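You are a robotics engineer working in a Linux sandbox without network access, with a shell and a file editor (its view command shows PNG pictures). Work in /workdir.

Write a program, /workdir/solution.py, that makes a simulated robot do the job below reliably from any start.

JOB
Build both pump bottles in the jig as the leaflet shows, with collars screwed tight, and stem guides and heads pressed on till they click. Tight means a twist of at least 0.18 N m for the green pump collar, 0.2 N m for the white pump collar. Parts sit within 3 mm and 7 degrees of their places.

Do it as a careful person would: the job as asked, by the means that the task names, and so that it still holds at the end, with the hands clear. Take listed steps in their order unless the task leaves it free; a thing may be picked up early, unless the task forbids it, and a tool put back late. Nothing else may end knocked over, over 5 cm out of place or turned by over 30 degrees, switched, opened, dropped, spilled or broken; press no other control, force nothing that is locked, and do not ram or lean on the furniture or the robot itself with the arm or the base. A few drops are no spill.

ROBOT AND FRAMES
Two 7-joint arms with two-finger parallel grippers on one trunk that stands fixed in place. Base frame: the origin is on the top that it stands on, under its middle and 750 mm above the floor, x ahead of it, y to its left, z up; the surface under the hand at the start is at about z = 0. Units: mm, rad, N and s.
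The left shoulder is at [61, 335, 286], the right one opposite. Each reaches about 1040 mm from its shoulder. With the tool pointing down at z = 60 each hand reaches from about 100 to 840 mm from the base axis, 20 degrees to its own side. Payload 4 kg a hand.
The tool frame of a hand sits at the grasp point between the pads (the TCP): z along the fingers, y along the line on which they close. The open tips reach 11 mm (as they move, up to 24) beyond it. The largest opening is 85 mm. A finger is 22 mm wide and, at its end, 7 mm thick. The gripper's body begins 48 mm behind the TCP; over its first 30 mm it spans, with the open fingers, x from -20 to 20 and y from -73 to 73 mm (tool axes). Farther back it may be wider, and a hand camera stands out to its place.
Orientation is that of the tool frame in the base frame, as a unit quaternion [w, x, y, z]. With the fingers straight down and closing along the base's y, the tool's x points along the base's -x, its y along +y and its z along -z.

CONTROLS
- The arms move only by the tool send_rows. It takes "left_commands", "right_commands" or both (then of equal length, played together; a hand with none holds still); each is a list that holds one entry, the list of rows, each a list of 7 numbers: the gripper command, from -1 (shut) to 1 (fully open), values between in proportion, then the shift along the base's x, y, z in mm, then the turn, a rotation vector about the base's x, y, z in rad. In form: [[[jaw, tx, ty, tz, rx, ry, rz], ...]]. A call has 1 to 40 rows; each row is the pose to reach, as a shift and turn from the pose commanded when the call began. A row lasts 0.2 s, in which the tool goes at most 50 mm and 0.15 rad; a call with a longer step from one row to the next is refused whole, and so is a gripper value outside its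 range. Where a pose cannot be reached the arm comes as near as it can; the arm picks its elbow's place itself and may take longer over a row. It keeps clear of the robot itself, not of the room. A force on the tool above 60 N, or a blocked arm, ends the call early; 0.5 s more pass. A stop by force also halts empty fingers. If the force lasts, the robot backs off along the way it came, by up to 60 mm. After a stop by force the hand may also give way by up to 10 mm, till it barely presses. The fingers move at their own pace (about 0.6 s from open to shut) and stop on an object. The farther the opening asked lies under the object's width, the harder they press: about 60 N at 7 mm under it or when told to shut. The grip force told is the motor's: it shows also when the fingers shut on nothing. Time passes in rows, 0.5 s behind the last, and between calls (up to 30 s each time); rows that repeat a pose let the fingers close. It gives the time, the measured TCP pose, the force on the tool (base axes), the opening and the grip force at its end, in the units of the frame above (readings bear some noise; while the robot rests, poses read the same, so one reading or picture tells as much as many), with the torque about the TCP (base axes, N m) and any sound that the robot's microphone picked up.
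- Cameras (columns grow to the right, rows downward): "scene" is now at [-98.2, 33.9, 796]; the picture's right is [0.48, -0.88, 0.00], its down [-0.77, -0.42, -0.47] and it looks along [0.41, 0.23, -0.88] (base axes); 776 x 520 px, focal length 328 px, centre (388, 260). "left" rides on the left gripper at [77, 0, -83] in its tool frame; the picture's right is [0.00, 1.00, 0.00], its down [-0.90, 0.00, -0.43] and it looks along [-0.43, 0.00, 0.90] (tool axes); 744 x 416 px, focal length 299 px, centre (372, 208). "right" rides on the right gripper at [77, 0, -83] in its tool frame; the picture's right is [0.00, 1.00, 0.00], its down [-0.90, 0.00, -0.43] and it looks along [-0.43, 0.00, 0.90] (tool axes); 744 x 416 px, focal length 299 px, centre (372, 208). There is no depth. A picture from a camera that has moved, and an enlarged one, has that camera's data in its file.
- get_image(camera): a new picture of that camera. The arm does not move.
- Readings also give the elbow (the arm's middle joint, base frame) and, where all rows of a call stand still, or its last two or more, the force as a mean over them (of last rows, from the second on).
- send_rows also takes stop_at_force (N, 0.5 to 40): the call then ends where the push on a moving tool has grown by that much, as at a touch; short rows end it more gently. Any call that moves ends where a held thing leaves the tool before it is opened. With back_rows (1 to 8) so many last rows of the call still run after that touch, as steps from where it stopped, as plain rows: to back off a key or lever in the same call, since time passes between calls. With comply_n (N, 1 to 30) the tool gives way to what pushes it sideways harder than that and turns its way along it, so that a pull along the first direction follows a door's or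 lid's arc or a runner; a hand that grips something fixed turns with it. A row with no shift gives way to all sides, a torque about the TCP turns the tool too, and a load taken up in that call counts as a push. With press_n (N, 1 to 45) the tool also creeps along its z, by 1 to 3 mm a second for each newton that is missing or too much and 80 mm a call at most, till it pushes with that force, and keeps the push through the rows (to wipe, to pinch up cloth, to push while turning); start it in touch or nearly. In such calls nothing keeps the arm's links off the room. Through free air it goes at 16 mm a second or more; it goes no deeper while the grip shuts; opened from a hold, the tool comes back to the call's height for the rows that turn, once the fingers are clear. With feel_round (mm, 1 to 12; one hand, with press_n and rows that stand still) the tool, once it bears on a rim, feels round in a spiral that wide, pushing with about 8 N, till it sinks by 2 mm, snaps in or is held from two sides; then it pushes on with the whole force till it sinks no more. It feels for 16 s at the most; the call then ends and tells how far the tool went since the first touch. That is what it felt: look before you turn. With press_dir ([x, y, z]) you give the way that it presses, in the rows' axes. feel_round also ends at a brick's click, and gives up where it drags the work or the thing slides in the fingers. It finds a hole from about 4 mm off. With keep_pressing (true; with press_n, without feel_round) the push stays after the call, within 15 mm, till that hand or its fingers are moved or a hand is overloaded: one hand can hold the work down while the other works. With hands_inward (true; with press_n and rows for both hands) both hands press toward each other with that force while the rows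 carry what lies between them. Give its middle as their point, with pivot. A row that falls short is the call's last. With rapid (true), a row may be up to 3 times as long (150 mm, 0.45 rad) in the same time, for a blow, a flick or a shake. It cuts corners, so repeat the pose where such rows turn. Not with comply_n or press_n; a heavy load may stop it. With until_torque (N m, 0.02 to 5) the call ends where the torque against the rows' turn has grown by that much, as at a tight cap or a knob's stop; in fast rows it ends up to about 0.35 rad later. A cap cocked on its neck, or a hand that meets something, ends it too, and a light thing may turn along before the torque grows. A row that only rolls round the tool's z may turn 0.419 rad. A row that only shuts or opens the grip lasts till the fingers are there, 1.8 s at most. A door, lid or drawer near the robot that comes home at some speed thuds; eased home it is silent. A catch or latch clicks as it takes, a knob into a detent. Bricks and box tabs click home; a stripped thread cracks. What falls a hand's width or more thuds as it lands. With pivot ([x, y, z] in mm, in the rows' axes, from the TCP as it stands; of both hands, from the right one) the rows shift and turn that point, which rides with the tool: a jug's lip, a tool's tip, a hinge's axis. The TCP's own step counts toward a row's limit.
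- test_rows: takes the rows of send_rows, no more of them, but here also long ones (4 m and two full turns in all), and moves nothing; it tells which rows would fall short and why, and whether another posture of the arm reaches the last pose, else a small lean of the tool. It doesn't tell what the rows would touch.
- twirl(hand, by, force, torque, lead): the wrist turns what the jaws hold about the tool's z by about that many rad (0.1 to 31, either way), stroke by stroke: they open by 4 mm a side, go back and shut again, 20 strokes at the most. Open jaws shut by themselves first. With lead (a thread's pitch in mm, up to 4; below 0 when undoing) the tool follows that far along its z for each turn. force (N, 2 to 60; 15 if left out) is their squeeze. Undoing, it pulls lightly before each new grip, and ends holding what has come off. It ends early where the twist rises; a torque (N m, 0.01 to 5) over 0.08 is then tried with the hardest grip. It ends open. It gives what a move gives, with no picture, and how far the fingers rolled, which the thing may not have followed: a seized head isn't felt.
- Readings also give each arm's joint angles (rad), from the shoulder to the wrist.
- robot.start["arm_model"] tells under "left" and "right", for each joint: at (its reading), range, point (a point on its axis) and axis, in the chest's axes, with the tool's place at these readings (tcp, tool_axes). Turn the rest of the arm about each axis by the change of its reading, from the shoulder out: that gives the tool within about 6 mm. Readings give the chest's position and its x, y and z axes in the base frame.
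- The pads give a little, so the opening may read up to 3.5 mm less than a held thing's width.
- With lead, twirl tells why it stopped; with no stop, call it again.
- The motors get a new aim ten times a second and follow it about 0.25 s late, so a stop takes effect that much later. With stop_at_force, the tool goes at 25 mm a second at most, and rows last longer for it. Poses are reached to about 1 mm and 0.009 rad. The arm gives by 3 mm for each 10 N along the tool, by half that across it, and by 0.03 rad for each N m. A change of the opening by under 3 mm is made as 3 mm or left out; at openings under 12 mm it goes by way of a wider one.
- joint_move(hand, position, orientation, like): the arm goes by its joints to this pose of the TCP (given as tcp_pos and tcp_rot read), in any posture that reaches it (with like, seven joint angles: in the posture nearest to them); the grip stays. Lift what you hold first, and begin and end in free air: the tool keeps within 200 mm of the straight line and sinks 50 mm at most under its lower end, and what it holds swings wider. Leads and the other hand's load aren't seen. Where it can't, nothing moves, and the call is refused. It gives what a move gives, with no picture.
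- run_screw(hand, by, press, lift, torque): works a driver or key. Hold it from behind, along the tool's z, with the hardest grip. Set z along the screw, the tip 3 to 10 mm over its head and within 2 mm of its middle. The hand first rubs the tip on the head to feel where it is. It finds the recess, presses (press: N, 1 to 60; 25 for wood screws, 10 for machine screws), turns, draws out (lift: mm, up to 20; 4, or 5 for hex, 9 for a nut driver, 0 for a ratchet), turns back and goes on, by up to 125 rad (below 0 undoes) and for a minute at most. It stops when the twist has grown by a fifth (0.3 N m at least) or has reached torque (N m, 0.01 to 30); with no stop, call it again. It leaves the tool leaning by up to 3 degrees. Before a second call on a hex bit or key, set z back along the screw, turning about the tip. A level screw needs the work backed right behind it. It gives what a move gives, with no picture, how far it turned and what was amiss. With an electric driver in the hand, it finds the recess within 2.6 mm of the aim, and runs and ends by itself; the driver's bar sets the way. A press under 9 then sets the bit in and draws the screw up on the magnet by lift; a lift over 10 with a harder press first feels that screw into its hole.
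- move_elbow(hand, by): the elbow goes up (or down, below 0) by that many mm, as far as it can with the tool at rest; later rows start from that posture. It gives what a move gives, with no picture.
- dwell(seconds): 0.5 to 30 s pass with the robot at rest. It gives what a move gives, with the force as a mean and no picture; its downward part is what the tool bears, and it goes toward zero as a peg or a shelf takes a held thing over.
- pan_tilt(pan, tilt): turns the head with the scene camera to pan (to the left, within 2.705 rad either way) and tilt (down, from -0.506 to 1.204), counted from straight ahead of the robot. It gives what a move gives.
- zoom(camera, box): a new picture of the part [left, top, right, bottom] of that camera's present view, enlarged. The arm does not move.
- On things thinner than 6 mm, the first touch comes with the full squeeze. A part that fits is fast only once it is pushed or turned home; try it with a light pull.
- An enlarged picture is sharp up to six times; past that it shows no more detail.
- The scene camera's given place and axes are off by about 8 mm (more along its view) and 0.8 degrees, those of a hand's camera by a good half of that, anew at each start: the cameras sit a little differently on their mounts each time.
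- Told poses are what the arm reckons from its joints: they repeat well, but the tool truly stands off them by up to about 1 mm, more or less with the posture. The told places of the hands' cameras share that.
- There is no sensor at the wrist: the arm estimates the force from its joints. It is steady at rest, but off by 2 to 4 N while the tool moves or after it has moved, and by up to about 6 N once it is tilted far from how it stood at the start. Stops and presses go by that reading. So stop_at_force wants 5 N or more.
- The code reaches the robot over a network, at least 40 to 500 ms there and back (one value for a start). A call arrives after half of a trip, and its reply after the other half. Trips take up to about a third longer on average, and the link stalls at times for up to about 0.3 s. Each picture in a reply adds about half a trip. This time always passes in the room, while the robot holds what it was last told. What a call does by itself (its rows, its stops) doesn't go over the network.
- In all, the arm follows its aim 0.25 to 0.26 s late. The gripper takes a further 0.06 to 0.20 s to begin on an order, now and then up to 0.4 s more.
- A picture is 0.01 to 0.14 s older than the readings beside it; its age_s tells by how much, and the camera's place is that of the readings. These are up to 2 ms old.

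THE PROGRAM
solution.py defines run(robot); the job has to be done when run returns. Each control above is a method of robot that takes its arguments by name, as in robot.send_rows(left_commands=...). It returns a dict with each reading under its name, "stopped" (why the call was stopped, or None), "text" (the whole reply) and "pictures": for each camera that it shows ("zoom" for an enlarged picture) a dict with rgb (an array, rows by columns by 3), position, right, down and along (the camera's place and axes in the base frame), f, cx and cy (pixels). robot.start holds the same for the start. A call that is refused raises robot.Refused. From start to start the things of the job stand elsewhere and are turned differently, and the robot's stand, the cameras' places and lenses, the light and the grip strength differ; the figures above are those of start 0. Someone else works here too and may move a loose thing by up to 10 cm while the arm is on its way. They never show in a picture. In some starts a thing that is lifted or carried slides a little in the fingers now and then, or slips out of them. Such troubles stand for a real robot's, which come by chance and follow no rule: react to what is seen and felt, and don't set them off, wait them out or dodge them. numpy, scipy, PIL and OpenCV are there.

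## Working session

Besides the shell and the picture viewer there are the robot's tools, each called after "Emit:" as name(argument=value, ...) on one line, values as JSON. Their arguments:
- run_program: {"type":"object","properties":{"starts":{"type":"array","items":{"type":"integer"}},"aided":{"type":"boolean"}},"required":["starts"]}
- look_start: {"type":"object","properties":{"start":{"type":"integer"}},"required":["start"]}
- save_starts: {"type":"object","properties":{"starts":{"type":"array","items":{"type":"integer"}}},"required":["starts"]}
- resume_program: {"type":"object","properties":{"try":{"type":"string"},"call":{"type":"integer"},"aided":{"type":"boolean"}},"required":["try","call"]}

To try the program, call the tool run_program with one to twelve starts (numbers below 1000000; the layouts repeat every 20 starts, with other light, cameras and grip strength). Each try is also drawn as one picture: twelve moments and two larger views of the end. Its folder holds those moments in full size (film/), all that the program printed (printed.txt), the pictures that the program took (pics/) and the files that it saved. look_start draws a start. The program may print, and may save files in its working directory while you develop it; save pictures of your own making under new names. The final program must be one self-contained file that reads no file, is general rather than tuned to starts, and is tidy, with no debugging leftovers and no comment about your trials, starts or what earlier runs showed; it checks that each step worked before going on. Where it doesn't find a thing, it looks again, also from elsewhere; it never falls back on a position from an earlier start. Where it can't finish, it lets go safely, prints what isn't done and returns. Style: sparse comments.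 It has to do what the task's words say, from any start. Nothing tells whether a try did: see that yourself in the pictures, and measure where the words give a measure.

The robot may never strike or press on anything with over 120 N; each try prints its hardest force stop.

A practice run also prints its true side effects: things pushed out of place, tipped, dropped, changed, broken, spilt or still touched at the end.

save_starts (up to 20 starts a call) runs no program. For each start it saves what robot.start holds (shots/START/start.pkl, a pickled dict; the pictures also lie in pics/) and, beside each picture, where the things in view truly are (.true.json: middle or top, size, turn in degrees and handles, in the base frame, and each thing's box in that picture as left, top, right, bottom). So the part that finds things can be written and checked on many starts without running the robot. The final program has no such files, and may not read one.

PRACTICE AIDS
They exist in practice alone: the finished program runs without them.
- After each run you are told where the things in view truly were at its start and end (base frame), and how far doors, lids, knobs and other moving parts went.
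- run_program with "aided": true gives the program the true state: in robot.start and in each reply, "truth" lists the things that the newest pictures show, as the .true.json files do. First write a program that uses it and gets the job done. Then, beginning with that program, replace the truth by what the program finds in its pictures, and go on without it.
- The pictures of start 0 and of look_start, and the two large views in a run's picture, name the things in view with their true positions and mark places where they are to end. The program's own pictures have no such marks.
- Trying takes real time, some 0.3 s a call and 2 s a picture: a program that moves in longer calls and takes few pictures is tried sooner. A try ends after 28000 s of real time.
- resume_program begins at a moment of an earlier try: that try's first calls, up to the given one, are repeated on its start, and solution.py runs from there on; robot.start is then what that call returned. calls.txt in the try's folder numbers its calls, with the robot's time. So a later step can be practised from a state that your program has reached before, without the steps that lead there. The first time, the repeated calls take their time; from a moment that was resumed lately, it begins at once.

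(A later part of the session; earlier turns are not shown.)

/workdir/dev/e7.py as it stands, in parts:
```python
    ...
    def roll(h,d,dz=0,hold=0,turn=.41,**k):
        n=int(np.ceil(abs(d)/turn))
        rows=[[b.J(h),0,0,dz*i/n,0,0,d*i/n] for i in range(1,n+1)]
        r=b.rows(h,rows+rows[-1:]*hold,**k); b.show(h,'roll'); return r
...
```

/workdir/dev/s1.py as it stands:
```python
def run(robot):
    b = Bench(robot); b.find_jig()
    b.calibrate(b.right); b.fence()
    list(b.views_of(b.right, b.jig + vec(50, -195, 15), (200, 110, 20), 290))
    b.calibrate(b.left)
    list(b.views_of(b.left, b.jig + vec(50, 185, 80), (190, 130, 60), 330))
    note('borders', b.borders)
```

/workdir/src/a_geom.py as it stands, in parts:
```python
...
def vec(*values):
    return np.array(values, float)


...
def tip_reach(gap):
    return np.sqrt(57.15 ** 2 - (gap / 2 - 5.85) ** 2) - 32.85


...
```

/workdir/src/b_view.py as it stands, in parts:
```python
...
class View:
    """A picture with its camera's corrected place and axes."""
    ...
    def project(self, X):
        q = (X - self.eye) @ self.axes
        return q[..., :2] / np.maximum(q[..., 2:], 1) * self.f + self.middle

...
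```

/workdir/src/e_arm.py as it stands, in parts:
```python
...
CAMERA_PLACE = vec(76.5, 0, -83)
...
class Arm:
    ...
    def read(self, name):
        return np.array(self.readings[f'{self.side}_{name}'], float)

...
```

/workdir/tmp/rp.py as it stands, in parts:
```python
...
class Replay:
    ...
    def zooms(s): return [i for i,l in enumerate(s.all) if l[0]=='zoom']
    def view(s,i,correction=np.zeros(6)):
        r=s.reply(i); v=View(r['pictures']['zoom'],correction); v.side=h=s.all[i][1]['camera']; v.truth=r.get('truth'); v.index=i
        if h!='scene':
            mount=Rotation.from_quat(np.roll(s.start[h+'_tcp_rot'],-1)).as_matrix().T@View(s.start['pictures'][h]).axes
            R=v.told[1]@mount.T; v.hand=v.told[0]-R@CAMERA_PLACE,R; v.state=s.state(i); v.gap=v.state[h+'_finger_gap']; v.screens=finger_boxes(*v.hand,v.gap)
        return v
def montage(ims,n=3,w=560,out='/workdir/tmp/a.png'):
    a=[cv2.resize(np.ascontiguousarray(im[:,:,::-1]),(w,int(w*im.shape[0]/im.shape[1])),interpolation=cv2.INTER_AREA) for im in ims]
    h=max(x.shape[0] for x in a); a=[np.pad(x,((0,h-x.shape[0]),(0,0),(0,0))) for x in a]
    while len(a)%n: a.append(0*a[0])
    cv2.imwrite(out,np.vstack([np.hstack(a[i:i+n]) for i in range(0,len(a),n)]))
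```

Emit:
run_program(starts=[100,121,143,105,106,128,150,111,132,117], aided=true)

```text
start 100: the program ran to its end; ended at 96 s after 36 calls; force stops 0; side effects: none; picture: runs/023_start100/film.png
truly, at the start (base frame, mm): empty blue bottle middle [312.0, 334.0, 61.0], turned 77.0 degrees; pump chamber middle [323.0, 485.0, 78.0], turned 0.0 degrees; pump spring middle [273.0, 36.0, 21.0], turned 19.0 degrees; pump piston middle [216.0, 50.0, 33.0], turned 152.0 degrees; pump chamber middle [323.0, 415.0, 78.0], turned 0.0 degrees; pump piston middle [131.0, 119.0, 33.0], turned -24.0 degrees; green pump collar middle [312.0, -25.0, 9.0], turned 109.0 degrees; green stem guide middle [306.0, 98.0, 12.0], turned 3.0 degrees; green spout head middle [348.0, 52.0, 23.0], turned -87.0 degrees; white pump collar middle [266.0, 96.0, 15.0], turned 3.0 degrees; white stem guide middle [215.0, 110.0, 12.0], turned 175.0 degrees; white spout head middle [345.0, 112.0, 23.0], turned -87.0 degrees; pump leaflet middle [504.0, 186.0, 133.0], turned -87.0 degrees; green pump head middle [667.0, 449.0, 160.0], slid to -0.0 (shut 0.0, open 11.0); green pump swivel middle [667.0, 446.0, 136.0], turned to 0.0 degrees (shut 0.0, open 90.0); dust cap middle [644.0, 531.0, 108.0], turned -106.0 degrees
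truly, at the end (base frame, mm): empty blue bottle middle [312.0, 334.0, 61.0], turned 77.0 degrees; pump chamber middle [323.0, 485.0, 78.0], turned 0.0 degrees; pump spring middle [273.0, 36.0, 21.0], turned 19.0 degrees; pump piston middle [216.0, 50.0, 33.0], turned 152.0 degrees; empty brown bottle middle [154.0, 506.0, 67.0], turned 115.0 degrees; pump chamber middle [323.0, 415.0, 78.0], turned 0.0 degrees; pump piston middle [131.0, 119.0, 33.0], turned -24.0 degrees; green pump collar middle [312.0, -25.0, 9.0], turned 109.0 degrees; green stem guide middle [306.0, 98.0, 12.0], turned 3.0 degrees; green spout head middle [348.0, 52.0, 23.0], turned -87.0 degrees; white pump collar middle [266.0, 96.0, 15.0], turned 3.0 degrees; white stem guide middle [215.0, 110.0, 12.0], turned 175.0 degrees; white spout head middle [345.0, 112.0, 23.0], turned -87.0 degrees; pump jig middle [178.0, 250.0, 16.0], turned -90.0 degrees; chamber board middle [248.0, 450.0, 64.0], turned -90.0 degrees; pump parts board middle [247.0, 70.0, 10.0], turned -87.0 degrees
truly, parts that move: green pump head slides from 0 (shut) to 11 (open) mm: -0 at the start, -0 to -0 on the way, -0 at the end; green pump swivel turns from 0 (shut) to 90 (open) degrees: 0 at the start, 0 to 0 on the way, 0 at the end; black spray button slides from 0 (shut) to 6 (open) mm: -0 at the start, -0 to -0 on the way, -0 at the end
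[36 96s] view left [228.02 270.27 258.98] [-0.93  0.13 -0.05  2.12  0.36  1.46 -2.69]
[37 96s] borders [(array([  0., 356.,   0.]), array([0., 1., 0.])), (array([232.,   0.,   0.]), array([ 1.  ,  0.07, -0.  ]))]
[37 96s] cpu 2

start 121: the program ran to its end; ended at 91 s after 35 calls; force stops 0; side effects: none; picture: runs/023_start121/film.png
truly, at the start (base frame, mm): empty blue bottle middle [323.0, 394.0, 67.0], turned -155.0 degrees; pump chamber middle [438.0, 467.0, 78.0], turned -3.0 degrees; valve ball middle [240.0, 88.0, 17.0], turned -1.0 degrees; pump spring middle [280.0, 28.0, 21.0], turned -1.0 degrees; pump piston middle [363.0, 4.0, 33.0], turned 42.0 degrees; empty brown bottle middle [354.0, 500.0, 67.0], turned 81.0 degrees; pump chamber middle [435.0, 397.0, 78.0], turned -3.0 degrees; valve ball middle [240.0, 28.0, 17.0], turned -1.0 degrees; pump spring middle [320.0, -15.0, 7.0], turned 179.0 degrees; pump piston middle [346.0, 48.0, 33.0], turned -108.0 degrees; green pump collar middle [260.0, -10.0, 13.0], turned -82.0 degrees; green stem guide middle [255.0, 122.0, 12.0], turned 11.0 degrees; green spout head middle [433.0, -32.0, 11.0], turned 42.0 degrees; white pump collar middle [360.0, 87.0, 15.0], turned -1.0 degrees; white stem guide middle [400.0, 27.0, 12.0], turned -1.0 degrees; white spout head middle [429.0, 115.0, 17.0], turned -167.0 degrees
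truly, at the end (base frame, mm): empty blue bottle middle [323.0, 394.0, 67.0], turned -155.0 degrees; pump chamber middle [438.0, 467.0, 78.0], turned -3.0 degrees; pump spring middle [280.0, 28.0, 21.0], turned -1.0 degrees; pump piston middle [363.0, 4.0, 33.0], turned 42.0 degrees; empty brown bottle middle [354.0, 500.0, 67.0], turned 81.0 degrees; pump chamber middle [435.0, 397.0, 78.0], turned -3.0 degrees; pump spring middle [320.0, -15.0, 7.0], turned 179.0 degrees; pump piston middle [346.0, 48.0, 33.0], turned -108.0 degrees; green pump collar middle [260.0, -10.0, 13.0], turned -82.0 degrees; green stem guide middle [255.0, 122.0, 12.0], turned 11.0 degrees; green spout head middle [433.0, -32.0, 11.0], turned 42.0 degrees; white pump collar middle [360.0, 87.0, 15.0], turned -1.0 degrees; white stem guide middle [400.0, 27.0, 12.0], turned -1.0 degrees; white spout head middle [429.0, 115.0, 17.0], turned -167.0 degrees; pump jig middle [278.0, 250.0, 16.0], turned -90.0 degrees; chamber board middle [362.0, 436.0, 64.0], turned -93.0 degrees
[35 91s] view left [251.23 288.42 259.24] [-0.93 -0.02 -0.17  2.28  0.53  1.33 -2.54]
[36 91s] borders [(array([  0., 354.,   0.]), array([ 0.02,  1.  , -0.  ])), (array([334.,   0.,   0.]), array([ 0.97, -0.24,  0.  ]))]
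[36 91s] cpu 2

start 143: the program ran to its end; ended at 101 s after 36 calls; force stops 0; side effects: none; picture: runs/023_start143/film.png
truly, at the start (base frame, mm): empty blue bottle middle [405.0, 377.0, 61.0], turned -163.0 degrees; pump chamber middle [373.0, 535.0, 78.0], turned 0.0 degrees; pump spring middle [236.0, 187.0, 7.0], turned 0.0 degrees; pump piston middle [360.0, 101.0, 33.0], turned 83.0 degrees; empty brown bottle middle [257.0, 508.0, 67.0], turned 17.0 degrees; pump chamber middle [373.0, 465.0, 78.0], turned 0.0 degrees; pump spring middle [261.0, 113.0, 21.0], turned 76.0 degrees; pump piston middle [189.0, 39.0, 27.0], turned 24.0 degrees; green pump collar middle [322.0, 75.0, 15.0], turned 0.0 degrees; green stem guide middle [362.0, 135.0, 12.0], turned 0.0 degrees; green spout head middle [238.0, 14.0, 11.0], turned 95.0 degrees; white pump collar middle [322.0, 135.0, 15.0], turned 0.0 degrees; white stem guide middle [326.0, 33.0, 6.0], turned -82.0 degrees; white spout head middle [404.0, 168.0, 11.0], turned 89.0 degrees; green pump head middle [731.0, 506.0, 160.0], slid to -0.0 (shut 0.0, open 11.0); dust cap middle [689.0, 613.0, 108.0], turned -81.0 degrees
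truly, at the end (base frame, mm): empty blue bottle middle [405.0, 377.0, 61.0], turned -163.0 degrees; pump chamber middle [373.0, 535.0, 78.0], turned 0.0 degrees; pump piston middle [360.0, 101.0, 33.0], turned 83.0 degrees; empty brown bottle middle [257.0, 508.0, 67.0], turned 17.0 degrees; pump chamber middle [373.0, 465.0, 78.0], turned 0.0 degrees; pump spring middle [261.0, 113.0, 21.0], turned 76.0 degrees; pump piston middle [189.0, 39.0, 27.0], turned 24.0 degrees; green pump collar middle [322.0, 75.0, 15.0], turned 0.0 degrees; green stem guide middle [362.0, 135.0, 12.0], turned 0.0 degrees; green spout head middle [238.0, 14.0, 11.0], turned 95.0 degrees; white pump collar middle [322.0, 135.0, 15.0], turned 0.0 degrees; white stem guide middle [326.0, 33.0, 6.0], turned -82.0 degrees; white spout head middle [404.0, 168.0, 11.0], turned 89.0 degrees; pump jig middle [228.0, 300.0, 16.0], turned -90.0 degrees; chamber board middle [298.0, 500.0, 64.0], turned -90.0 degrees; pump parts board middle [302.0, 110.0, 10.0], turned -90.0 degrees
truly, parts that move: green pump head slides from 0 (shut) to 11 (open) mm: -0 at the start, -0 to -0 on the way, -0 at the end; black spray button slides from 0 (shut) to 6 (open) mm: -0 at the start, -0 to -0 on the way, -0 at the end
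[36 101s] view left [277.98 320.78 258.97] [-0.69  0.12 -0.04  2.13  0.48  1.39 -2.52]
[37 101s] borders [(array([  0., 342.,   0.]), array([-0.02,  1.  ,  0.  ])), (array([346.,   0.,   0.]), array([ 0.98, -0.21,  0.  ]))]
[37 101s] cpu 2

start 105: the program ran to its end; ended at 100 s after 35 calls; force stops 0; side effects: none; picture: runs/023_start105/film.png
truly, at the start (base frame, mm): empty blue bottle middle [169.0, 313.0, 65.0], turned 175.0 degrees; pump chamber middle [365.0, 385.0, 78.0], turned 5.0 degrees; pump spring middle [237.0, -114.0, 15.0], turned 134.0 degrees; pump piston middle [221.0, -31.0, 33.0], turned 98.0 degrees; empty brown bottle middle [207.0, 398.0, 67.0], turned 91.0 degrees; pump chamber middle [371.0, 315.0, 78.0], turned 5.0 degrees; pump spring middle [244.0, 20.0, 21.0], turned 53.0 degrees; pump piston middle [257.0, -27.0, 33.0], turned 29.0 degrees; green pump collar middle [397.0, -122.0, 9.0], turned -145.0 degrees; green stem guide middle [357.0, -10.0, 12.0], turned -4.0 degrees; green spout head middle [393.0, -61.0, 23.0], turned -94.0 degrees; white pump collar middle [317.0, -8.0, 15.0], turned -4.0 degrees; white stem guide middle [310.0, -46.0, 12.0], turned -94.0 degrees; white spout head middle [397.0, -1.0, 23.0], turned -94.0 degrees; dust cap middle [655.0, 451.0, 108.0], turned -82.0 degrees; white spray button middle [655.0, 451.0, 109.0], slid to -0.0 (shut 0.0, open 6.0)
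truly, at the end (base frame, mm): empty blue bottle middle [169.0, 313.0, 65.0], turned 175.0 degrees; pump chamber middle [365.0, 385.0, 78.0], turned 5.0 degrees; pump spring middle [237.0, -114.0, 15.0], turned 134.0 degrees; pump piston middle [221.0, -31.0, 33.0], turned 98.0 degrees; empty brown bottle middle [207.0, 398.0, 67.0], turned 91.0 degrees; pump chamber middle [371.0, 315.0, 78.0], turned 5.0 degrees; pump spring middle [244.0, 20.0, 21.0], turned 53.0 degrees; pump piston middle [257.0, -27.0, 33.0], turned 29.0 degrees; green pump collar middle [397.0, -122.0, 9.0], turned -145.0 degrees; green spout head middle [393.0, -61.0, 23.0], turned -94.0 degrees; white stem guide middle [310.0, -46.0, 12.0], turned -94.0 degrees; pump jig middle [228.0, 150.0, 16.0], turned -90.0 degrees; chamber board middle [293.0, 344.0, 64.0], turned -85.0 degrees; pump parts board middle [295.0, -31.0, 10.0], turned -94.0 degrees; pump leaflet middle [571.0, -2.0, 133.0], turned -99.0 degrees
truly, parts that move: white spray button slides from 0 (shut) to 6 (open) mm: -0 at the start, -0 to -0 on the way, -0 at the end; black spray button slides from 0 (shut) to 6 (open) mm: -0 at the start, -0 to -0 on the way, -0 at the end
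[35 100s] view left [201.51 188.05 259.21] [-1.37  0.16 -0.03  2.08  0.39  1.45 -2.74]
[36 100s] borders [(array([  0., 354.,   0.]), array([-0.02,  1.  ,  0.  ])), (array([276.,   0.,   0.]), array([ 0.98, -0.17,  0.  ]))]
[36 100s] cpu 2

start 106: the program ran to its end; ended at 92 s after 35 calls; force stops 0; side effects: none; picture: runs/023_start106/film.png
truly, at the start (base frame, mm): empty blue bottle middle [221.0, 449.0, 65.0], turned -163.0 degrees; pump chamber middle [423.0, 485.0, 78.0], turned 0.0 degrees; valve ball middle [252.0, 85.0, 17.0], turned 0.0 degrees; pump spring middle [440.0, -21.0, 7.0], turned 179.0 degrees; pump piston middle [280.0, 144.0, 21.0], turned -73.0 degrees; empty brown bottle middle [328.0, 487.0, 67.0], turned 0.0 degrees; pump chamber middle [423.0, 415.0, 78.0], turned 0.0 degrees; valve ball middle [252.0, 25.0, 17.0], turned 0.0 degrees; pump spring middle [232.0, 59.0, 21.0], turned 165.0 degrees; pump piston middle [308.0, 27.0, 33.0], turned -21.0 degrees; green pump collar middle [361.0, -8.0, 14.0], turned 43.0 degrees; green stem guide middle [412.0, 85.0, 12.0], turned 0.0 degrees; green spout head middle [452.0, 37.0, 23.0], turned -90.0 degrees; white pump collar middle [372.0, 85.0, 15.0], turned 0.0 degrees; white stem guide middle [412.0, 25.0, 12.0], turned 0.0 degrees; white spout head middle [452.0, 97.0, 23.0], turned -90.0 degrees
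truly, at the end (base frame, mm): empty blue bottle middle [221.0, 449.0, 65.0], turned -163.0 degrees; pump chamber middle [423.0, 485.0, 78.0], turned 0.0 degrees; pump spring middle [440.0, -21.0, 7.0], turned 179.0 degrees; pump piston middle [280.0, 144.0, 21.0], turned -73.0 degrees; empty brown bottle middle [328.0, 487.0, 67.0], turned 0.0 degrees; pump chamber middle [423.0, 415.0, 78.0], turned 0.0 degrees; pump spring middle [232.0, 59.0, 21.0], turned 165.0 degrees; pump piston middle [308.0, 27.0, 33.0], turned -21.0 degrees; green pump collar middle [361.0, -8.0, 14.0], turned 43.0 degrees; green stem guide middle [412.0, 85.0, 12.0], turned 0.0 degrees; green spout head middle [452.0, 37.0, 23.0], turned -90.0 degrees; white pump collar middle [372.0, 85.0, 15.0], turned 0.0 degrees; white stem guide middle [412.0, 25.0, 12.0], turned 0.0 degrees; white spout head middle [452.0, 97.0, 23.0], turned -90.0 degrees; pump jig middle [278.0, 250.0, 16.0], turned -90.0 degrees; chamber board middle [348.0, 450.0, 64.0], turned -90.0 degrees
[35 92s] view left [252.16 287.52 259.21] [-0.33  0.   -0.75  2.27  0.54  1.32 -2.52]
[36 92s] borders [(array([  0., 344.,   0.]), array([0., 1., 0.])), (array([310.,   0.,   0.]), array([ 0.96, -0.28,  0.  ]))]
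[36 92s] cpu 2

start 128: the program ran to its end; ended at 100 s after 37 calls; force stops 0; side effects: none; picture: runs/023_start128/film.png
truly, at the start (base frame, mm): empty blue bottle middle [220.0, 433.0, 64.0], turned -176.0 degrees; pump chamber middle [423.0, 485.0, 78.0], turned 0.0 degrees; valve ball middle [252.0, 85.0, 17.0], turned 0.0 degrees; pump spring middle [369.0, -18.0, 15.0], turned 59.0 degrees; pump piston middle [285.0, 144.0, 21.0], turned 114.0 degrees; empty brown bottle middle [346.0, 495.0, 67.0], turned 102.0 degrees; pump chamber middle [423.0, 415.0, 78.0], turned 0.0 degrees; valve ball middle [252.0, 25.0, 17.0], turned 0.0 degrees; pump spring middle [322.0, 138.0, 7.0], turned 5.0 degrees; pump piston middle [332.0, 25.0, 35.0], turned 0.0 degrees; green pump collar middle [380.0, 128.0, 14.0], turned 21.0 degrees; green stem guide middle [317.0, -19.0, 6.0], turned 40.0 degrees; green spout head middle [446.0, -30.0, 11.0], turned 101.0 degrees; white pump collar middle [236.0, -11.0, 13.0], turned -104.0 degrees; white stem guide middle [331.0, 65.0, 12.0], turned -175.0 degrees; white spout head middle [420.0, 47.0, 17.0], turned -49.0 degrees
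truly, at the end (base frame, mm): empty blue bottle middle [220.0, 433.0, 64.0], turned -176.0 degrees; pump chamber middle [423.0, 485.0, 78.0], turned 0.0 degrees; pump spring middle [369.0, -18.0, 15.0], turned 59.0 degrees; pump piston middle [285.0, 144.0, 21.0], turned 114.0 degrees; empty brown bottle middle [346.0, 495.0, 67.0], turned 102.0 degrees; pump chamber middle [423.0, 415.0, 78.0], turned 0.0 degrees; pump spring middle [322.0, 138.0, 7.0], turned 5.0 degrees; pump piston middle [332.0, 25.0, 35.0], turned 0.0 degrees; green pump collar middle [380.0, 128.0, 14.0], turned 21.0 degrees; green stem guide middle [317.0, -19.0, 6.0], turned 40.0 degrees; green spout head middle [446.0, -30.0, 11.0], turned 101.0 degrees; white pump collar middle [236.0, -11.0, 13.0], turned -104.0 degrees; white stem guide middle [331.0, 65.0, 12.0], turned -175.0 degrees; white spout head middle [420.0, 47.0, 17.0], turned -49.0 degrees; pump jig middle [278.0, 250.0, 16.0], turned -90.0 degrees; chamber board middle [348.0, 450.0, 64.0], turned -90.0 degrees
[37 99s] view left [252.91 287.46 259.22] [-0.34  0.   -0.74  2.26  0.54  1.32 -2.52]
[38 99s] borders [(array([  0., 328.,   0.]), array([-0.03,  1.  ,  0.  ])), (array([302.,   0.,   0.]), array([ 0.99,  0.1 , -0.  ]))]
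[38 99s] cpu 2

start 150: the program ran to its end; ended at 97 s after 36 calls; force stops 0; side effects: none; picture: runs/023_start150/film.png
truly, at the start (base frame, mm): empty blue bottle middle [354.0, 446.0, 67.0], turned 164.0 degrees; pump chamber middle [430.0, 528.0, 78.0], turned 3.0 degrees; valve ball middle [252.0, 135.0, 17.0], turned 0.0 degrees; pump spring middle [261.0, 25.0, 15.0], turned 98.0 degrees; pump piston middle [370.0, 167.0, 33.0], turned -31.0 degrees; empty brown bottle middle [335.0, 525.0, 67.0], turned 3.0 degrees; pump chamber middle [434.0, 458.0, 78.0], turned 3.0 degrees; valve ball middle [252.0, 75.0, 17.0], turned 0.0 degrees; pump spring middle [404.0, 190.0, 7.0], turned 0.0 degrees; pump piston middle [271.0, 184.0, 6.0], turned 109.0 degrees; green pump collar middle [434.0, 27.0, 9.0], turned -86.0 degrees; green stem guide middle [412.0, 135.0, 12.0], turned 0.0 degrees; green spout head middle [452.0, 87.0, 23.0], turned -90.0 degrees; white pump collar middle [322.0, 35.0, 12.0], turned -168.0 degrees; white stem guide middle [379.0, 41.0, 10.0], turned -34.0 degrees; white spout head middle [325.0, 92.0, 17.0], turned -20.0 degrees
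truly, at the end (base frame, mm): empty blue bottle middle [354.0, 446.0, 67.0], turned 164.0 degrees; pump chamber middle [430.0, 528.0, 78.0], turned 3.0 degrees; valve ball middle [252.0, 135.0, 17.0], turned 0.0 degrees; pump spring middle [261.0, 25.0, 15.0], turned 98.0 degrees; pump piston middle [370.0, 167.0, 33.0], turned -31.0 degrees; empty brown bottle middle [335.0, 525.0, 67.0], turned 3.0 degrees; pump chamber middle [434.0, 458.0, 78.0], turned 3.0 degrees; pump spring middle [404.0, 190.0, 7.0], turned 0.0 degrees; pump piston middle [271.0, 184.0, 6.0], turned 109.0 degrees; green pump collar middle [434.0, 27.0, 9.0], turned -86.0 degrees; green stem guide middle [412.0, 135.0, 12.0], turned 0.0 degrees; green spout head middle [452.0, 87.0, 23.0], turned -90.0 degrees; white pump collar middle [322.0, 35.0, 12.0], turned -168.0 degrees; white stem guide middle [379.0, 41.0, 10.0], turned -34.0 degrees; white spout head middle [325.0, 92.0, 17.0], turned -20.0 degrees; pump jig middle [278.0, 300.0, 16.0], turned -90.0 degrees
[36 97s] view left [275.17 332.46 262.81] [-0.74 -0.06 -0.1   2.29  0.58  1.28 -2.71]
[37 97s] borders [(array([  0., 342.,   0.]), array([0., 1., 0.])), (array([284.,   0.,   0.]), array([ 0.97,  0.24, -0.  ]))]
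[37 97s] cpu 2

start 111: the program ran to its end; ended at 98 s after 35 calls; force stops 0; side effects: none; picture: runs/023_start111/film.png
truly, at the start (base frame, mm): empty blue bottle middle [243.0, 440.0, 67.0], turned 150.0 degrees; pump chamber middle [408.0, 491.0, 78.0], turned 3.0 degrees; valve ball middle [252.0, 85.0, 17.0], turned 0.0 degrees; pump spring middle [286.0, -12.0, 15.0], turned 102.0 degrees; pump piston middle [388.0, 0.0, 33.0], turned 147.0 degrees; empty brown bottle middle [340.0, 497.0, 67.0], turned 131.0 degrees; pump chamber middle [411.0, 421.0, 78.0], turned 3.0 degrees; valve ball middle [252.0, 25.0, 17.0], turned 0.0 degrees; pump spring middle [405.0, 139.0, 7.0], turned -1.0 degrees; pump piston middle [447.0, -25.0, 27.0], turned 7.0 degrees; green pump collar middle [302.0, 44.0, 15.0], turned -76.0 degrees; green stem guide middle [347.0, -6.0, 11.0], turned -168.0 degrees; green spout head middle [452.0, 37.0, 23.0], turned -90.0 degrees; white pump collar middle [294.0, 129.0, 13.0], turned -9.0 degrees; white stem guide middle [354.0, 127.0, 10.0], turned -87.0 degrees; white spout head middle [452.0, 97.0, 23.0], turned -90.0 degrees
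truly, at the end (base frame, mm): empty blue bottle middle [243.0, 440.0, 67.0], turned 150.0 degrees; pump chamber middle [408.0, 491.0, 78.0], turned 3.0 degrees; pump spring middle [286.0, -12.0, 15.0], turned 102.0 degrees; pump piston middle [388.0, 0.0, 33.0], turned 147.0 degrees; empty brown bottle middle [340.0, 497.0, 67.0], turned 131.0 degrees; pump chamber middle [411.0, 421.0, 78.0], turned 3.0 degrees; pump spring middle [405.0, 139.0, 7.0], turned -1.0 degrees; pump piston middle [447.0, -25.0, 27.0], turned 7.0 degrees; green pump collar middle [302.0, 44.0, 15.0], turned -76.0 degrees; green stem guide middle [347.0, -6.0, 11.0], turned -168.0 degrees; green spout head middle [452.0, 37.0, 23.0], turned -90.0 degrees; white pump collar middle [294.0, 129.0, 13.0], turned -9.0 degrees; white stem guide middle [354.0, 127.0, 10.0], turned -87.0 degrees; white spout head middle [452.0, 97.0, 23.0], turned -90.0 degrees; pump jig middle [278.0, 250.0, 16.0], turned -90.0 degrees; chamber board middle [335.0, 452.0, 64.0], turned -87.0 degrees
[35 97s] view left [253.04 287.7  259.21] [-0.34  0.   -0.74  2.26  0.55  1.32 -2.53]
[36 97s] borders [(array([  0., 346.,   0.]), array([-0.02,  1.  ,  0.  ])), (array([244.,   0.,   0.]), array([ 1.  ,  0.07, -0.  ]))]
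[36 97s] cpu 2

start 132: the program ran to its end; ended at 112 s after 37 calls; force stops 0; side effects: none; picture: runs/023_start132/film.png
truly, at the start (base frame, mm): empty blue bottle middle [235.0, 394.0, 67.0], turned -26.0 degrees; pump chamber middle [310.0, 471.0, 78.0], turned -5.0 degrees; pump spring middle [249.0, 63.0, 21.0], turned -125.0 degrees; pump piston middle [307.0, 16.0, 33.0], turned -52.0 degrees; empty brown bottle middle [244.0, 492.0, 67.0], turned -51.0 degrees; pump chamber middle [304.0, 401.0, 78.0], turned -5.0 degrees; pump spring middle [268.0, 138.0, 7.0], turned -8.0 degrees; pump piston middle [136.0, 128.0, 27.0], turned -18.0 degrees; green pump collar middle [245.0, -22.0, 9.0], turned 48.0 degrees; green stem guide middle [156.0, -25.0, 6.0], turned -116.0 degrees; green spout head middle [204.0, 47.0, 17.0], turned -71.0 degrees; white pump collar middle [309.0, 62.0, 15.0], turned -170.0 degrees; white stem guide middle [319.0, -28.0, 6.0], turned 25.0 degrees; white spout head middle [323.0, 124.0, 17.0], turned -62.0 degrees; green pump head middle [671.0, 441.0, 160.0], slid to -0.0 (shut 0.0, open 11.0); dust cap middle [635.0, 556.0, 108.0], turned -79.0 degrees
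truly, at the end (base frame, mm): empty blue bottle middle [235.0, 394.0, 67.0], turned -26.0 degrees; pump chamber middle [310.0, 471.0, 78.0], turned -5.0 degrees; pump spring middle [249.0, 63.0, 21.0], turned -125.0 degrees; pump piston middle [307.0, 16.0, 33.0], turned -52.0 degrees; empty brown bottle middle [244.0, 492.0, 67.0], turned -51.0 degrees; pump chamber middle [304.0, 401.0, 78.0], turned -5.0 degrees; pump spring middle [268.0, 138.0, 7.0], turned -8.0 degrees; pump piston middle [136.0, 128.0, 27.0], turned -18.0 degrees; green pump collar middle [245.0, -22.0, 9.0], turned 48.0 degrees; green stem guide middle [156.0, -25.0, 6.0], turned -116.0 degrees; green spout head middle [204.0, 47.0, 17.0], turned -71.0 degrees; white pump collar middle [309.0, 62.0, 15.0], turned -170.0 degrees; white stem guide middle [319.0, -28.0, 6.0], turned 25.0 degrees; white spout head middle [323.0, 124.0, 17.0], turned -62.0 degrees; pump jig middle [178.0, 250.0, 16.0], turned -90.0 degrees; chamber board middle [232.0, 443.0, 64.0], turned -95.0 degrees
truly, parts that move: green pump head slides from 0 (shut) to 11 (open) mm: -0 at the start, -0 to -0 on the way, -0 at the end; black spray button slides from 0 (shut) to 6 (open) mm: -0 at the start, -0 to -0 on the way, -0 at the end
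[37 111s] view left [229.28 269.89 258.96] [-0.9   0.14 -0.07  2.11  0.36  1.46 -2.69]
[38 111s] borders [(array([  0., 348.,   0.]), array([0., 1., 0.])), (array([230.,   0.,   0.]), array([ 0.97,  0.24, -0.  ]))]
[38 111s] cpu 2

start 117: the program ran to its end; ended at 109 s after 37 calls; force stops 0; side effects: none; picture: runs/023_start117/film.png
truly, at the start (base frame, mm): empty blue bottle middle [280.0, 423.0, 67.0], turned -5.0 degrees; pump chamber middle [430.0, 483.0, 78.0], turned -5.0 degrees; valve ball middle [252.0, 85.0, 17.0], turned 0.0 degrees; pump spring middle [290.0, -25.0, 15.0], turned -103.0 degrees; pump piston middle [338.0, 54.0, 33.0], turned -86.0 degrees; empty brown bottle middle [335.0, 492.0, 67.0], turned -5.0 degrees; pump chamber middle [424.0, 413.0, 78.0], turned -5.0 degrees; valve ball middle [252.0, 25.0, 17.0], turned 0.0 degrees; pump spring middle [245.0, 53.0, 21.0], turned 25.0 degrees; pump piston middle [301.0, 37.0, 33.0], turned -54.0 degrees; green pump collar middle [337.0, -25.0, 9.0], turned 174.0 degrees; green stem guide middle [373.0, 57.0, 12.0], turned 169.0 degrees; green spout head middle [452.0, 37.0, 23.0], turned -90.0 degrees; white pump collar middle [334.0, 126.0, 14.0], turned -2.0 degrees; white stem guide middle [391.0, 117.0, 12.0], turned -69.0 degrees; white spout head middle [452.0, 97.0, 23.0], turned -90.0 degrees
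truly, at the end (base frame, mm): empty blue bottle middle [280.0, 423.0, 67.0], turned -5.0 degrees; pump chamber middle [430.0, 483.0, 78.0], turned -5.0 degrees; pump spring middle [290.0, -25.0, 15.0], turned -103.0 degrees; pump piston middle [338.0, 54.0, 33.0], turned -86.0 degrees; empty brown bottle middle [335.0, 492.0, 67.0], turned -5.0 degrees; pump chamber middle [424.0, 413.0, 78.0], turned -5.0 degrees; pump spring middle [245.0, 53.0, 21.0], turned 25.0 degrees; pump piston middle [301.0, 37.0, 33.0], turned -54.0 degrees; green pump collar middle [337.0, -25.0, 9.0], turned 174.0 degrees; green stem guide middle [373.0, 57.0, 12.0], turned 169.0 degrees; green spout head middle [452.0, 37.0, 23.0], turned -90.0 degrees; white pump collar middle [334.0, 126.0, 14.0], turned -2.0 degrees; white stem guide middle [391.0, 117.0, 12.0], turned -69.0 degrees; white spout head middle [452.0, 97.0, 23.0], turned -90.0 degrees; pump jig middle [278.0, 250.0, 16.0], turned -90.0 degrees; chamber board middle [352.0, 454.0, 64.0], turned -95.0 degrees
[37 108s] view left [252.04 287.68 259.21] [-0.36 -0.   -0.72  2.27  0.54  1.32 -2.52]
[38 108s] borders [(array([  0., 338.,   0.]), array([0., 1., 0.])), (array([264.,   0.,   0.]), array([ 1.,  0., -0.]))]
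[38 108s] cpu 2
```

```bash
cd /workdir
grep -h "fit\|TEXT\|refused" runs/023*/out.txt | cut -c1-150; python3 -c "
from tmp.rp import *
ims=[]
for f in sorted(glob.glob('runs/023*')):
    r=Replay(f); z=r.zooms(); ims+=[r.view(z[5]).rgb,r.view(z[-3]).rgb]
montage(ims,4,480)
"
```

```text
[11 34s] fit [177.62 298.04 177.61 204.04] [ 0.71 -1.27 -2.7  -1.02 -0.11  0.9 ] 0.123
[29 81s] fit [177.79 297.63 177.95 203.63] [ 2.53 -3.36 -3.62  0.07 -0.4   0.03] 0.085
[11 32s] fit [226.5  196.53 226.51 102.53] [ -2.86 -11.29   1.79  -0.29   0.91   0.58] 0.067
[28 86s] fit [227.09 196.72 226.99 102.72] [ 1.55  1.45 -1.18 -0.13 -0.39  0.55] 0.062
[10 30s] fit [278.54 295.65 278.5  201.65] [ 4.2  -2.7   0.25  0.87  0.38  0.24] 0.047
[28 78s] fit [277.55 296.23 277.45 202.23] [-0.52 -4.5   9.21 -0.12  0.42  0.97] 0.052
[11 32s] fit [279.14 297.51 279.17 203.51] [-2.53  2.61  5.91 -0.58  0.52  0.28] 0.055
[28 82s] fit [278.37 296.35 278.35 202.35] [-1.43 -2.43  3.91  0.17 -0.42 -0.12] 0.049
[11 35s] fit [278.71 295.24 278.59 201.24] [-3.14 -0.06 -2.87  0.29  0.67 -0.87] 0.055
[30 91s] fit [277.37 296.33 277.42 202.33] [-1.05  1.07  5.69 -0.09 -0.45 -0.86] 0.057
[11 31s] fit [276.89 295.85 276.62 201.85] [-4.37 -0.57  1.12  0.51  0.02  0.15] 0.059
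[28 77s] fit [276.67 297.39 276.67 203.39] [-3.62  0.45 -4.83  0.04  0.25 -0.13] 0.074
[11 33s] fit [278.6  296.18 278.59 202.18] [-2.94 -2.74 -1.84  0.01 -0.56  0.7 ] 0.045
[30 84s] fit [278.35 296.23 278.22 202.23] [  2.57   2.16 -10.71  -0.26  -0.31  -0.55] 0.048
[12 39s] fit [179.92 297.62 179.97 203.62] [ -3.54  -4.26 -11.45  -1.38   0.44   0.83] 0.235
[30 92s] fit [179.52 297.   179.51 203.  ] [-0.81  0.5  -1.75 -0.01  0.05 -0.09] 0.139
[10 29s] fit [227.   348.35 227.12 254.35] [ 1.62  1.28  3.42 -0.37 -0.32 -0.56] 0.067
[29 86s] fit [228.13 348.04 228.02 254.04] [ 4.72 -5.66 -0.96 -0.39 -0.13 -0.42] 0.072
[10 28s] fit [278.85 345.99 278.79 251.99] [ 4.68  0.67 11.23 -0.26 -0.66 -0.06] 0.079
[29 82s] fit [277.49 346.6  277.43 252.6 ] [-2.16 -0.06 -1.09 -0.3  -0.24  0.23] 0.237
```

View /workdir/tmp/a.png

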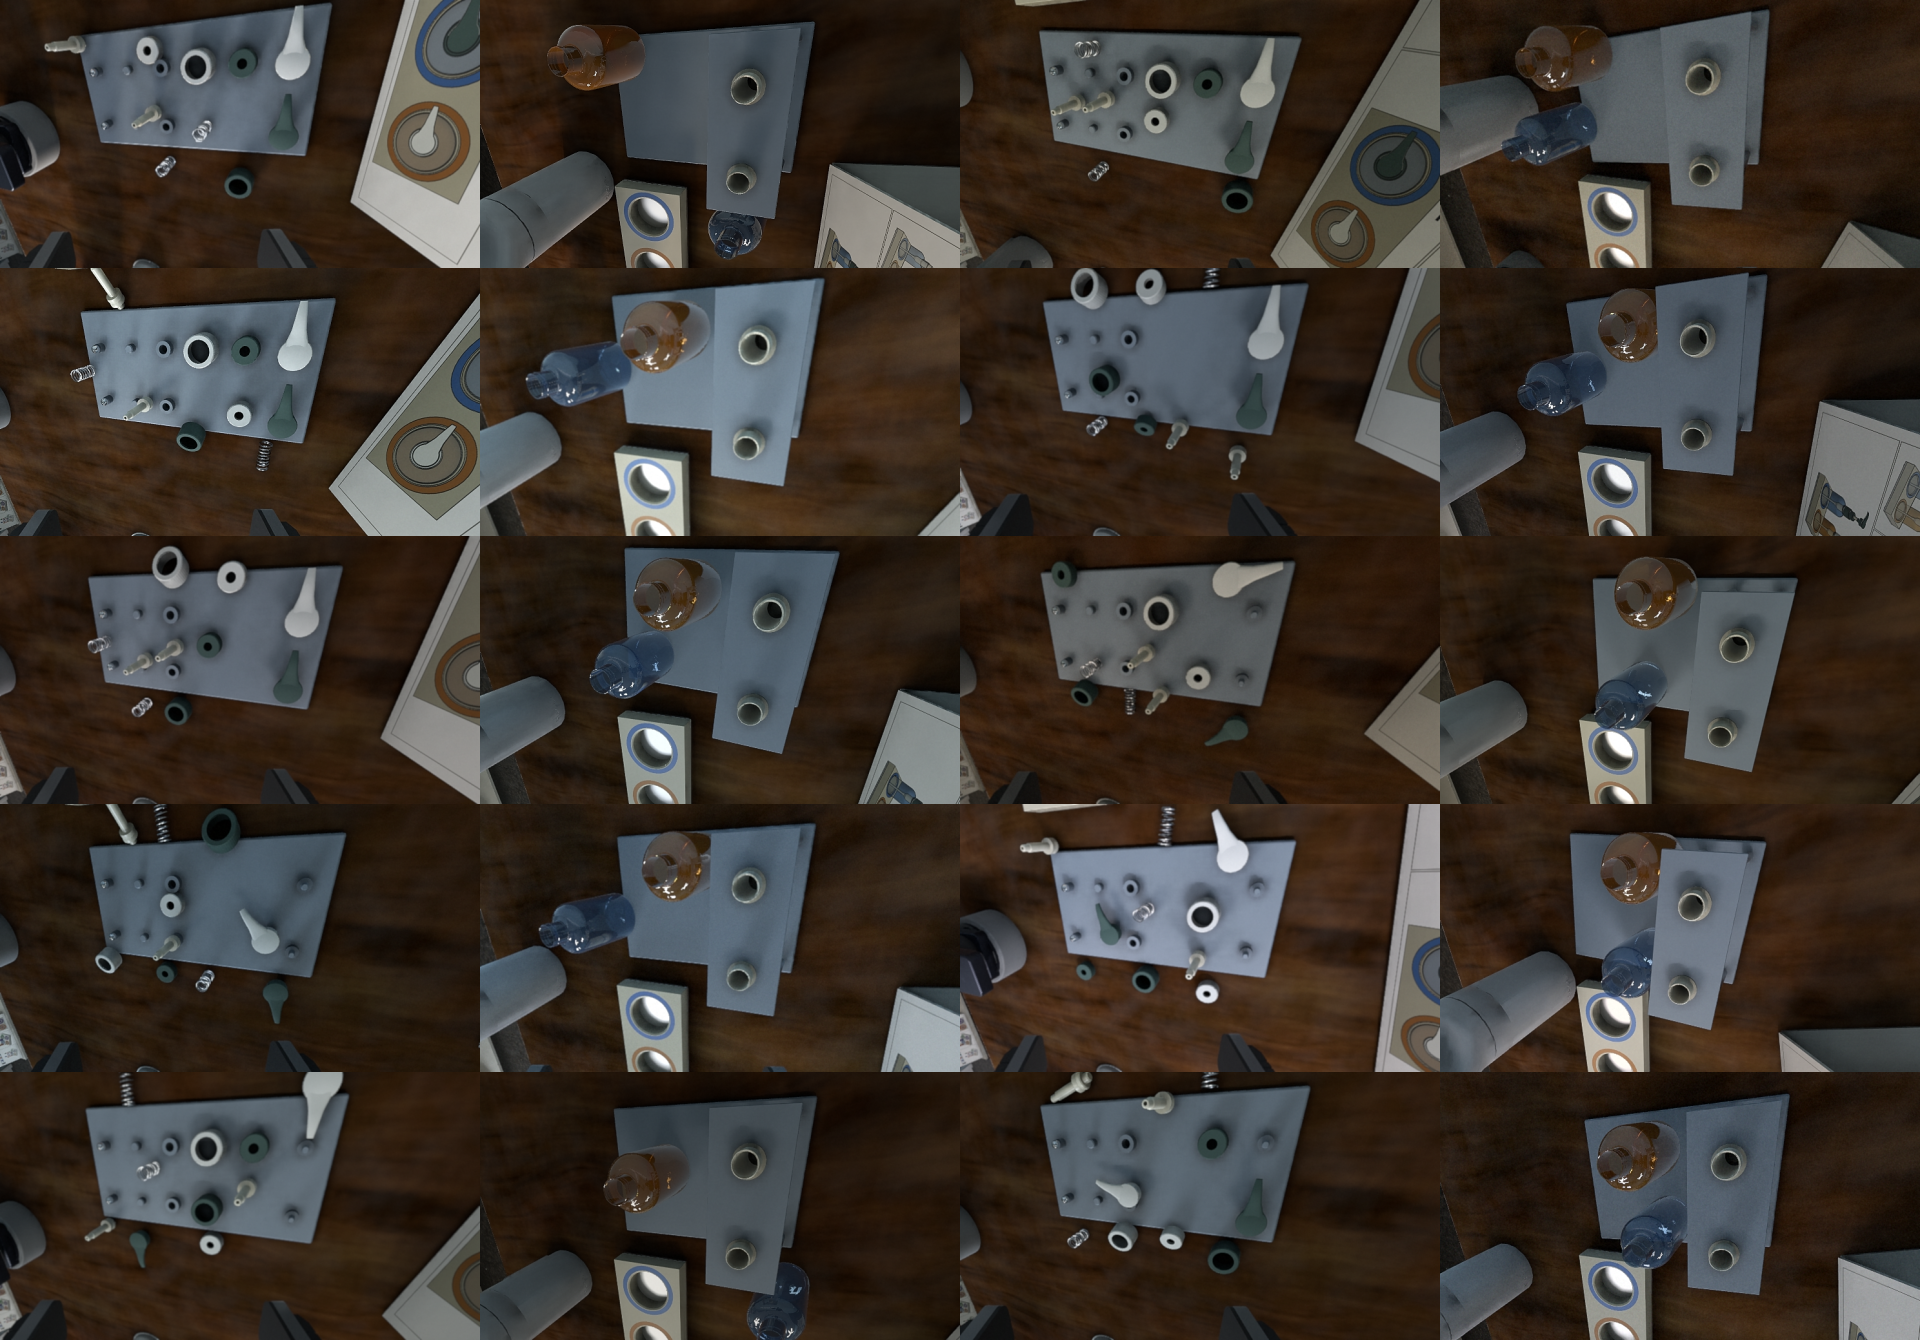

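```bash
cd /workdir; cat >> tmp/rp.py <<'EOF'
def corrections(r):
    t=open(r.dir+'/out.txt').read(); F=[[vec(*map(float,x.split())) for x in m] for m in re.findall(r'fit \[(.*?)\] \[(.*?)\]',t)]
    return {'right':F[0][1],'left':F[1][1]},{k:np.c_[f[0].reshape(2,2),[32,32]] for k,f in zip(('right','left'),F)}
def dots(im,uv,c=(255,0,0),r=1):
    for p in np.reshape(uv,(-1,2)):
        if np.isfinite(p).all() and abs(p).max()<5000: cv2.circle(im,(int(round(p[0]*8)),int(round(p[1]*8))),r*8,c,-1,cv2.LINE_AA,3)
EOF
python3 -c "
from tmp.rp import *
ims=[]
for s,h in (('105','right'),('132','right'),('150','right'),('150','left'),('128','left'),('106','left')):
    r=Replay('023_start'+s); C,_=corrections(r); pic=r.start['pictures'][h]; v=View(pic,C[h]); v0=View(pic)
    R=Rotation.from_quat(np.roll(r.start[h+'_tcp_rot'],-1)).as_matrix(); p=v.told[0]-R@CAMERA_PLACE; g=r.start[h+'_finger_gap']
    X=np.array([(x,s*(g/2+y),tip_reach(g)-z) for x in(-11,11) for s in(-1,1) for y in (0,7) for z in (0,37.5)])@R.T+p
    im=cv2.resize(cv2.convertScaleAbs(v.rgb,alpha=2.5),None,fx=3,fy=3); dots(im,v.project(X)*3+1,(255,0,0),3); dots(im,v0.project(X)*3+1,(0,255,0),3)
    ims.append(np.hstack([im[520:1150,480:950],im[520:1150,1280:1750]]))
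montage(ims,3,620)
"
```

```text
(no output)
```

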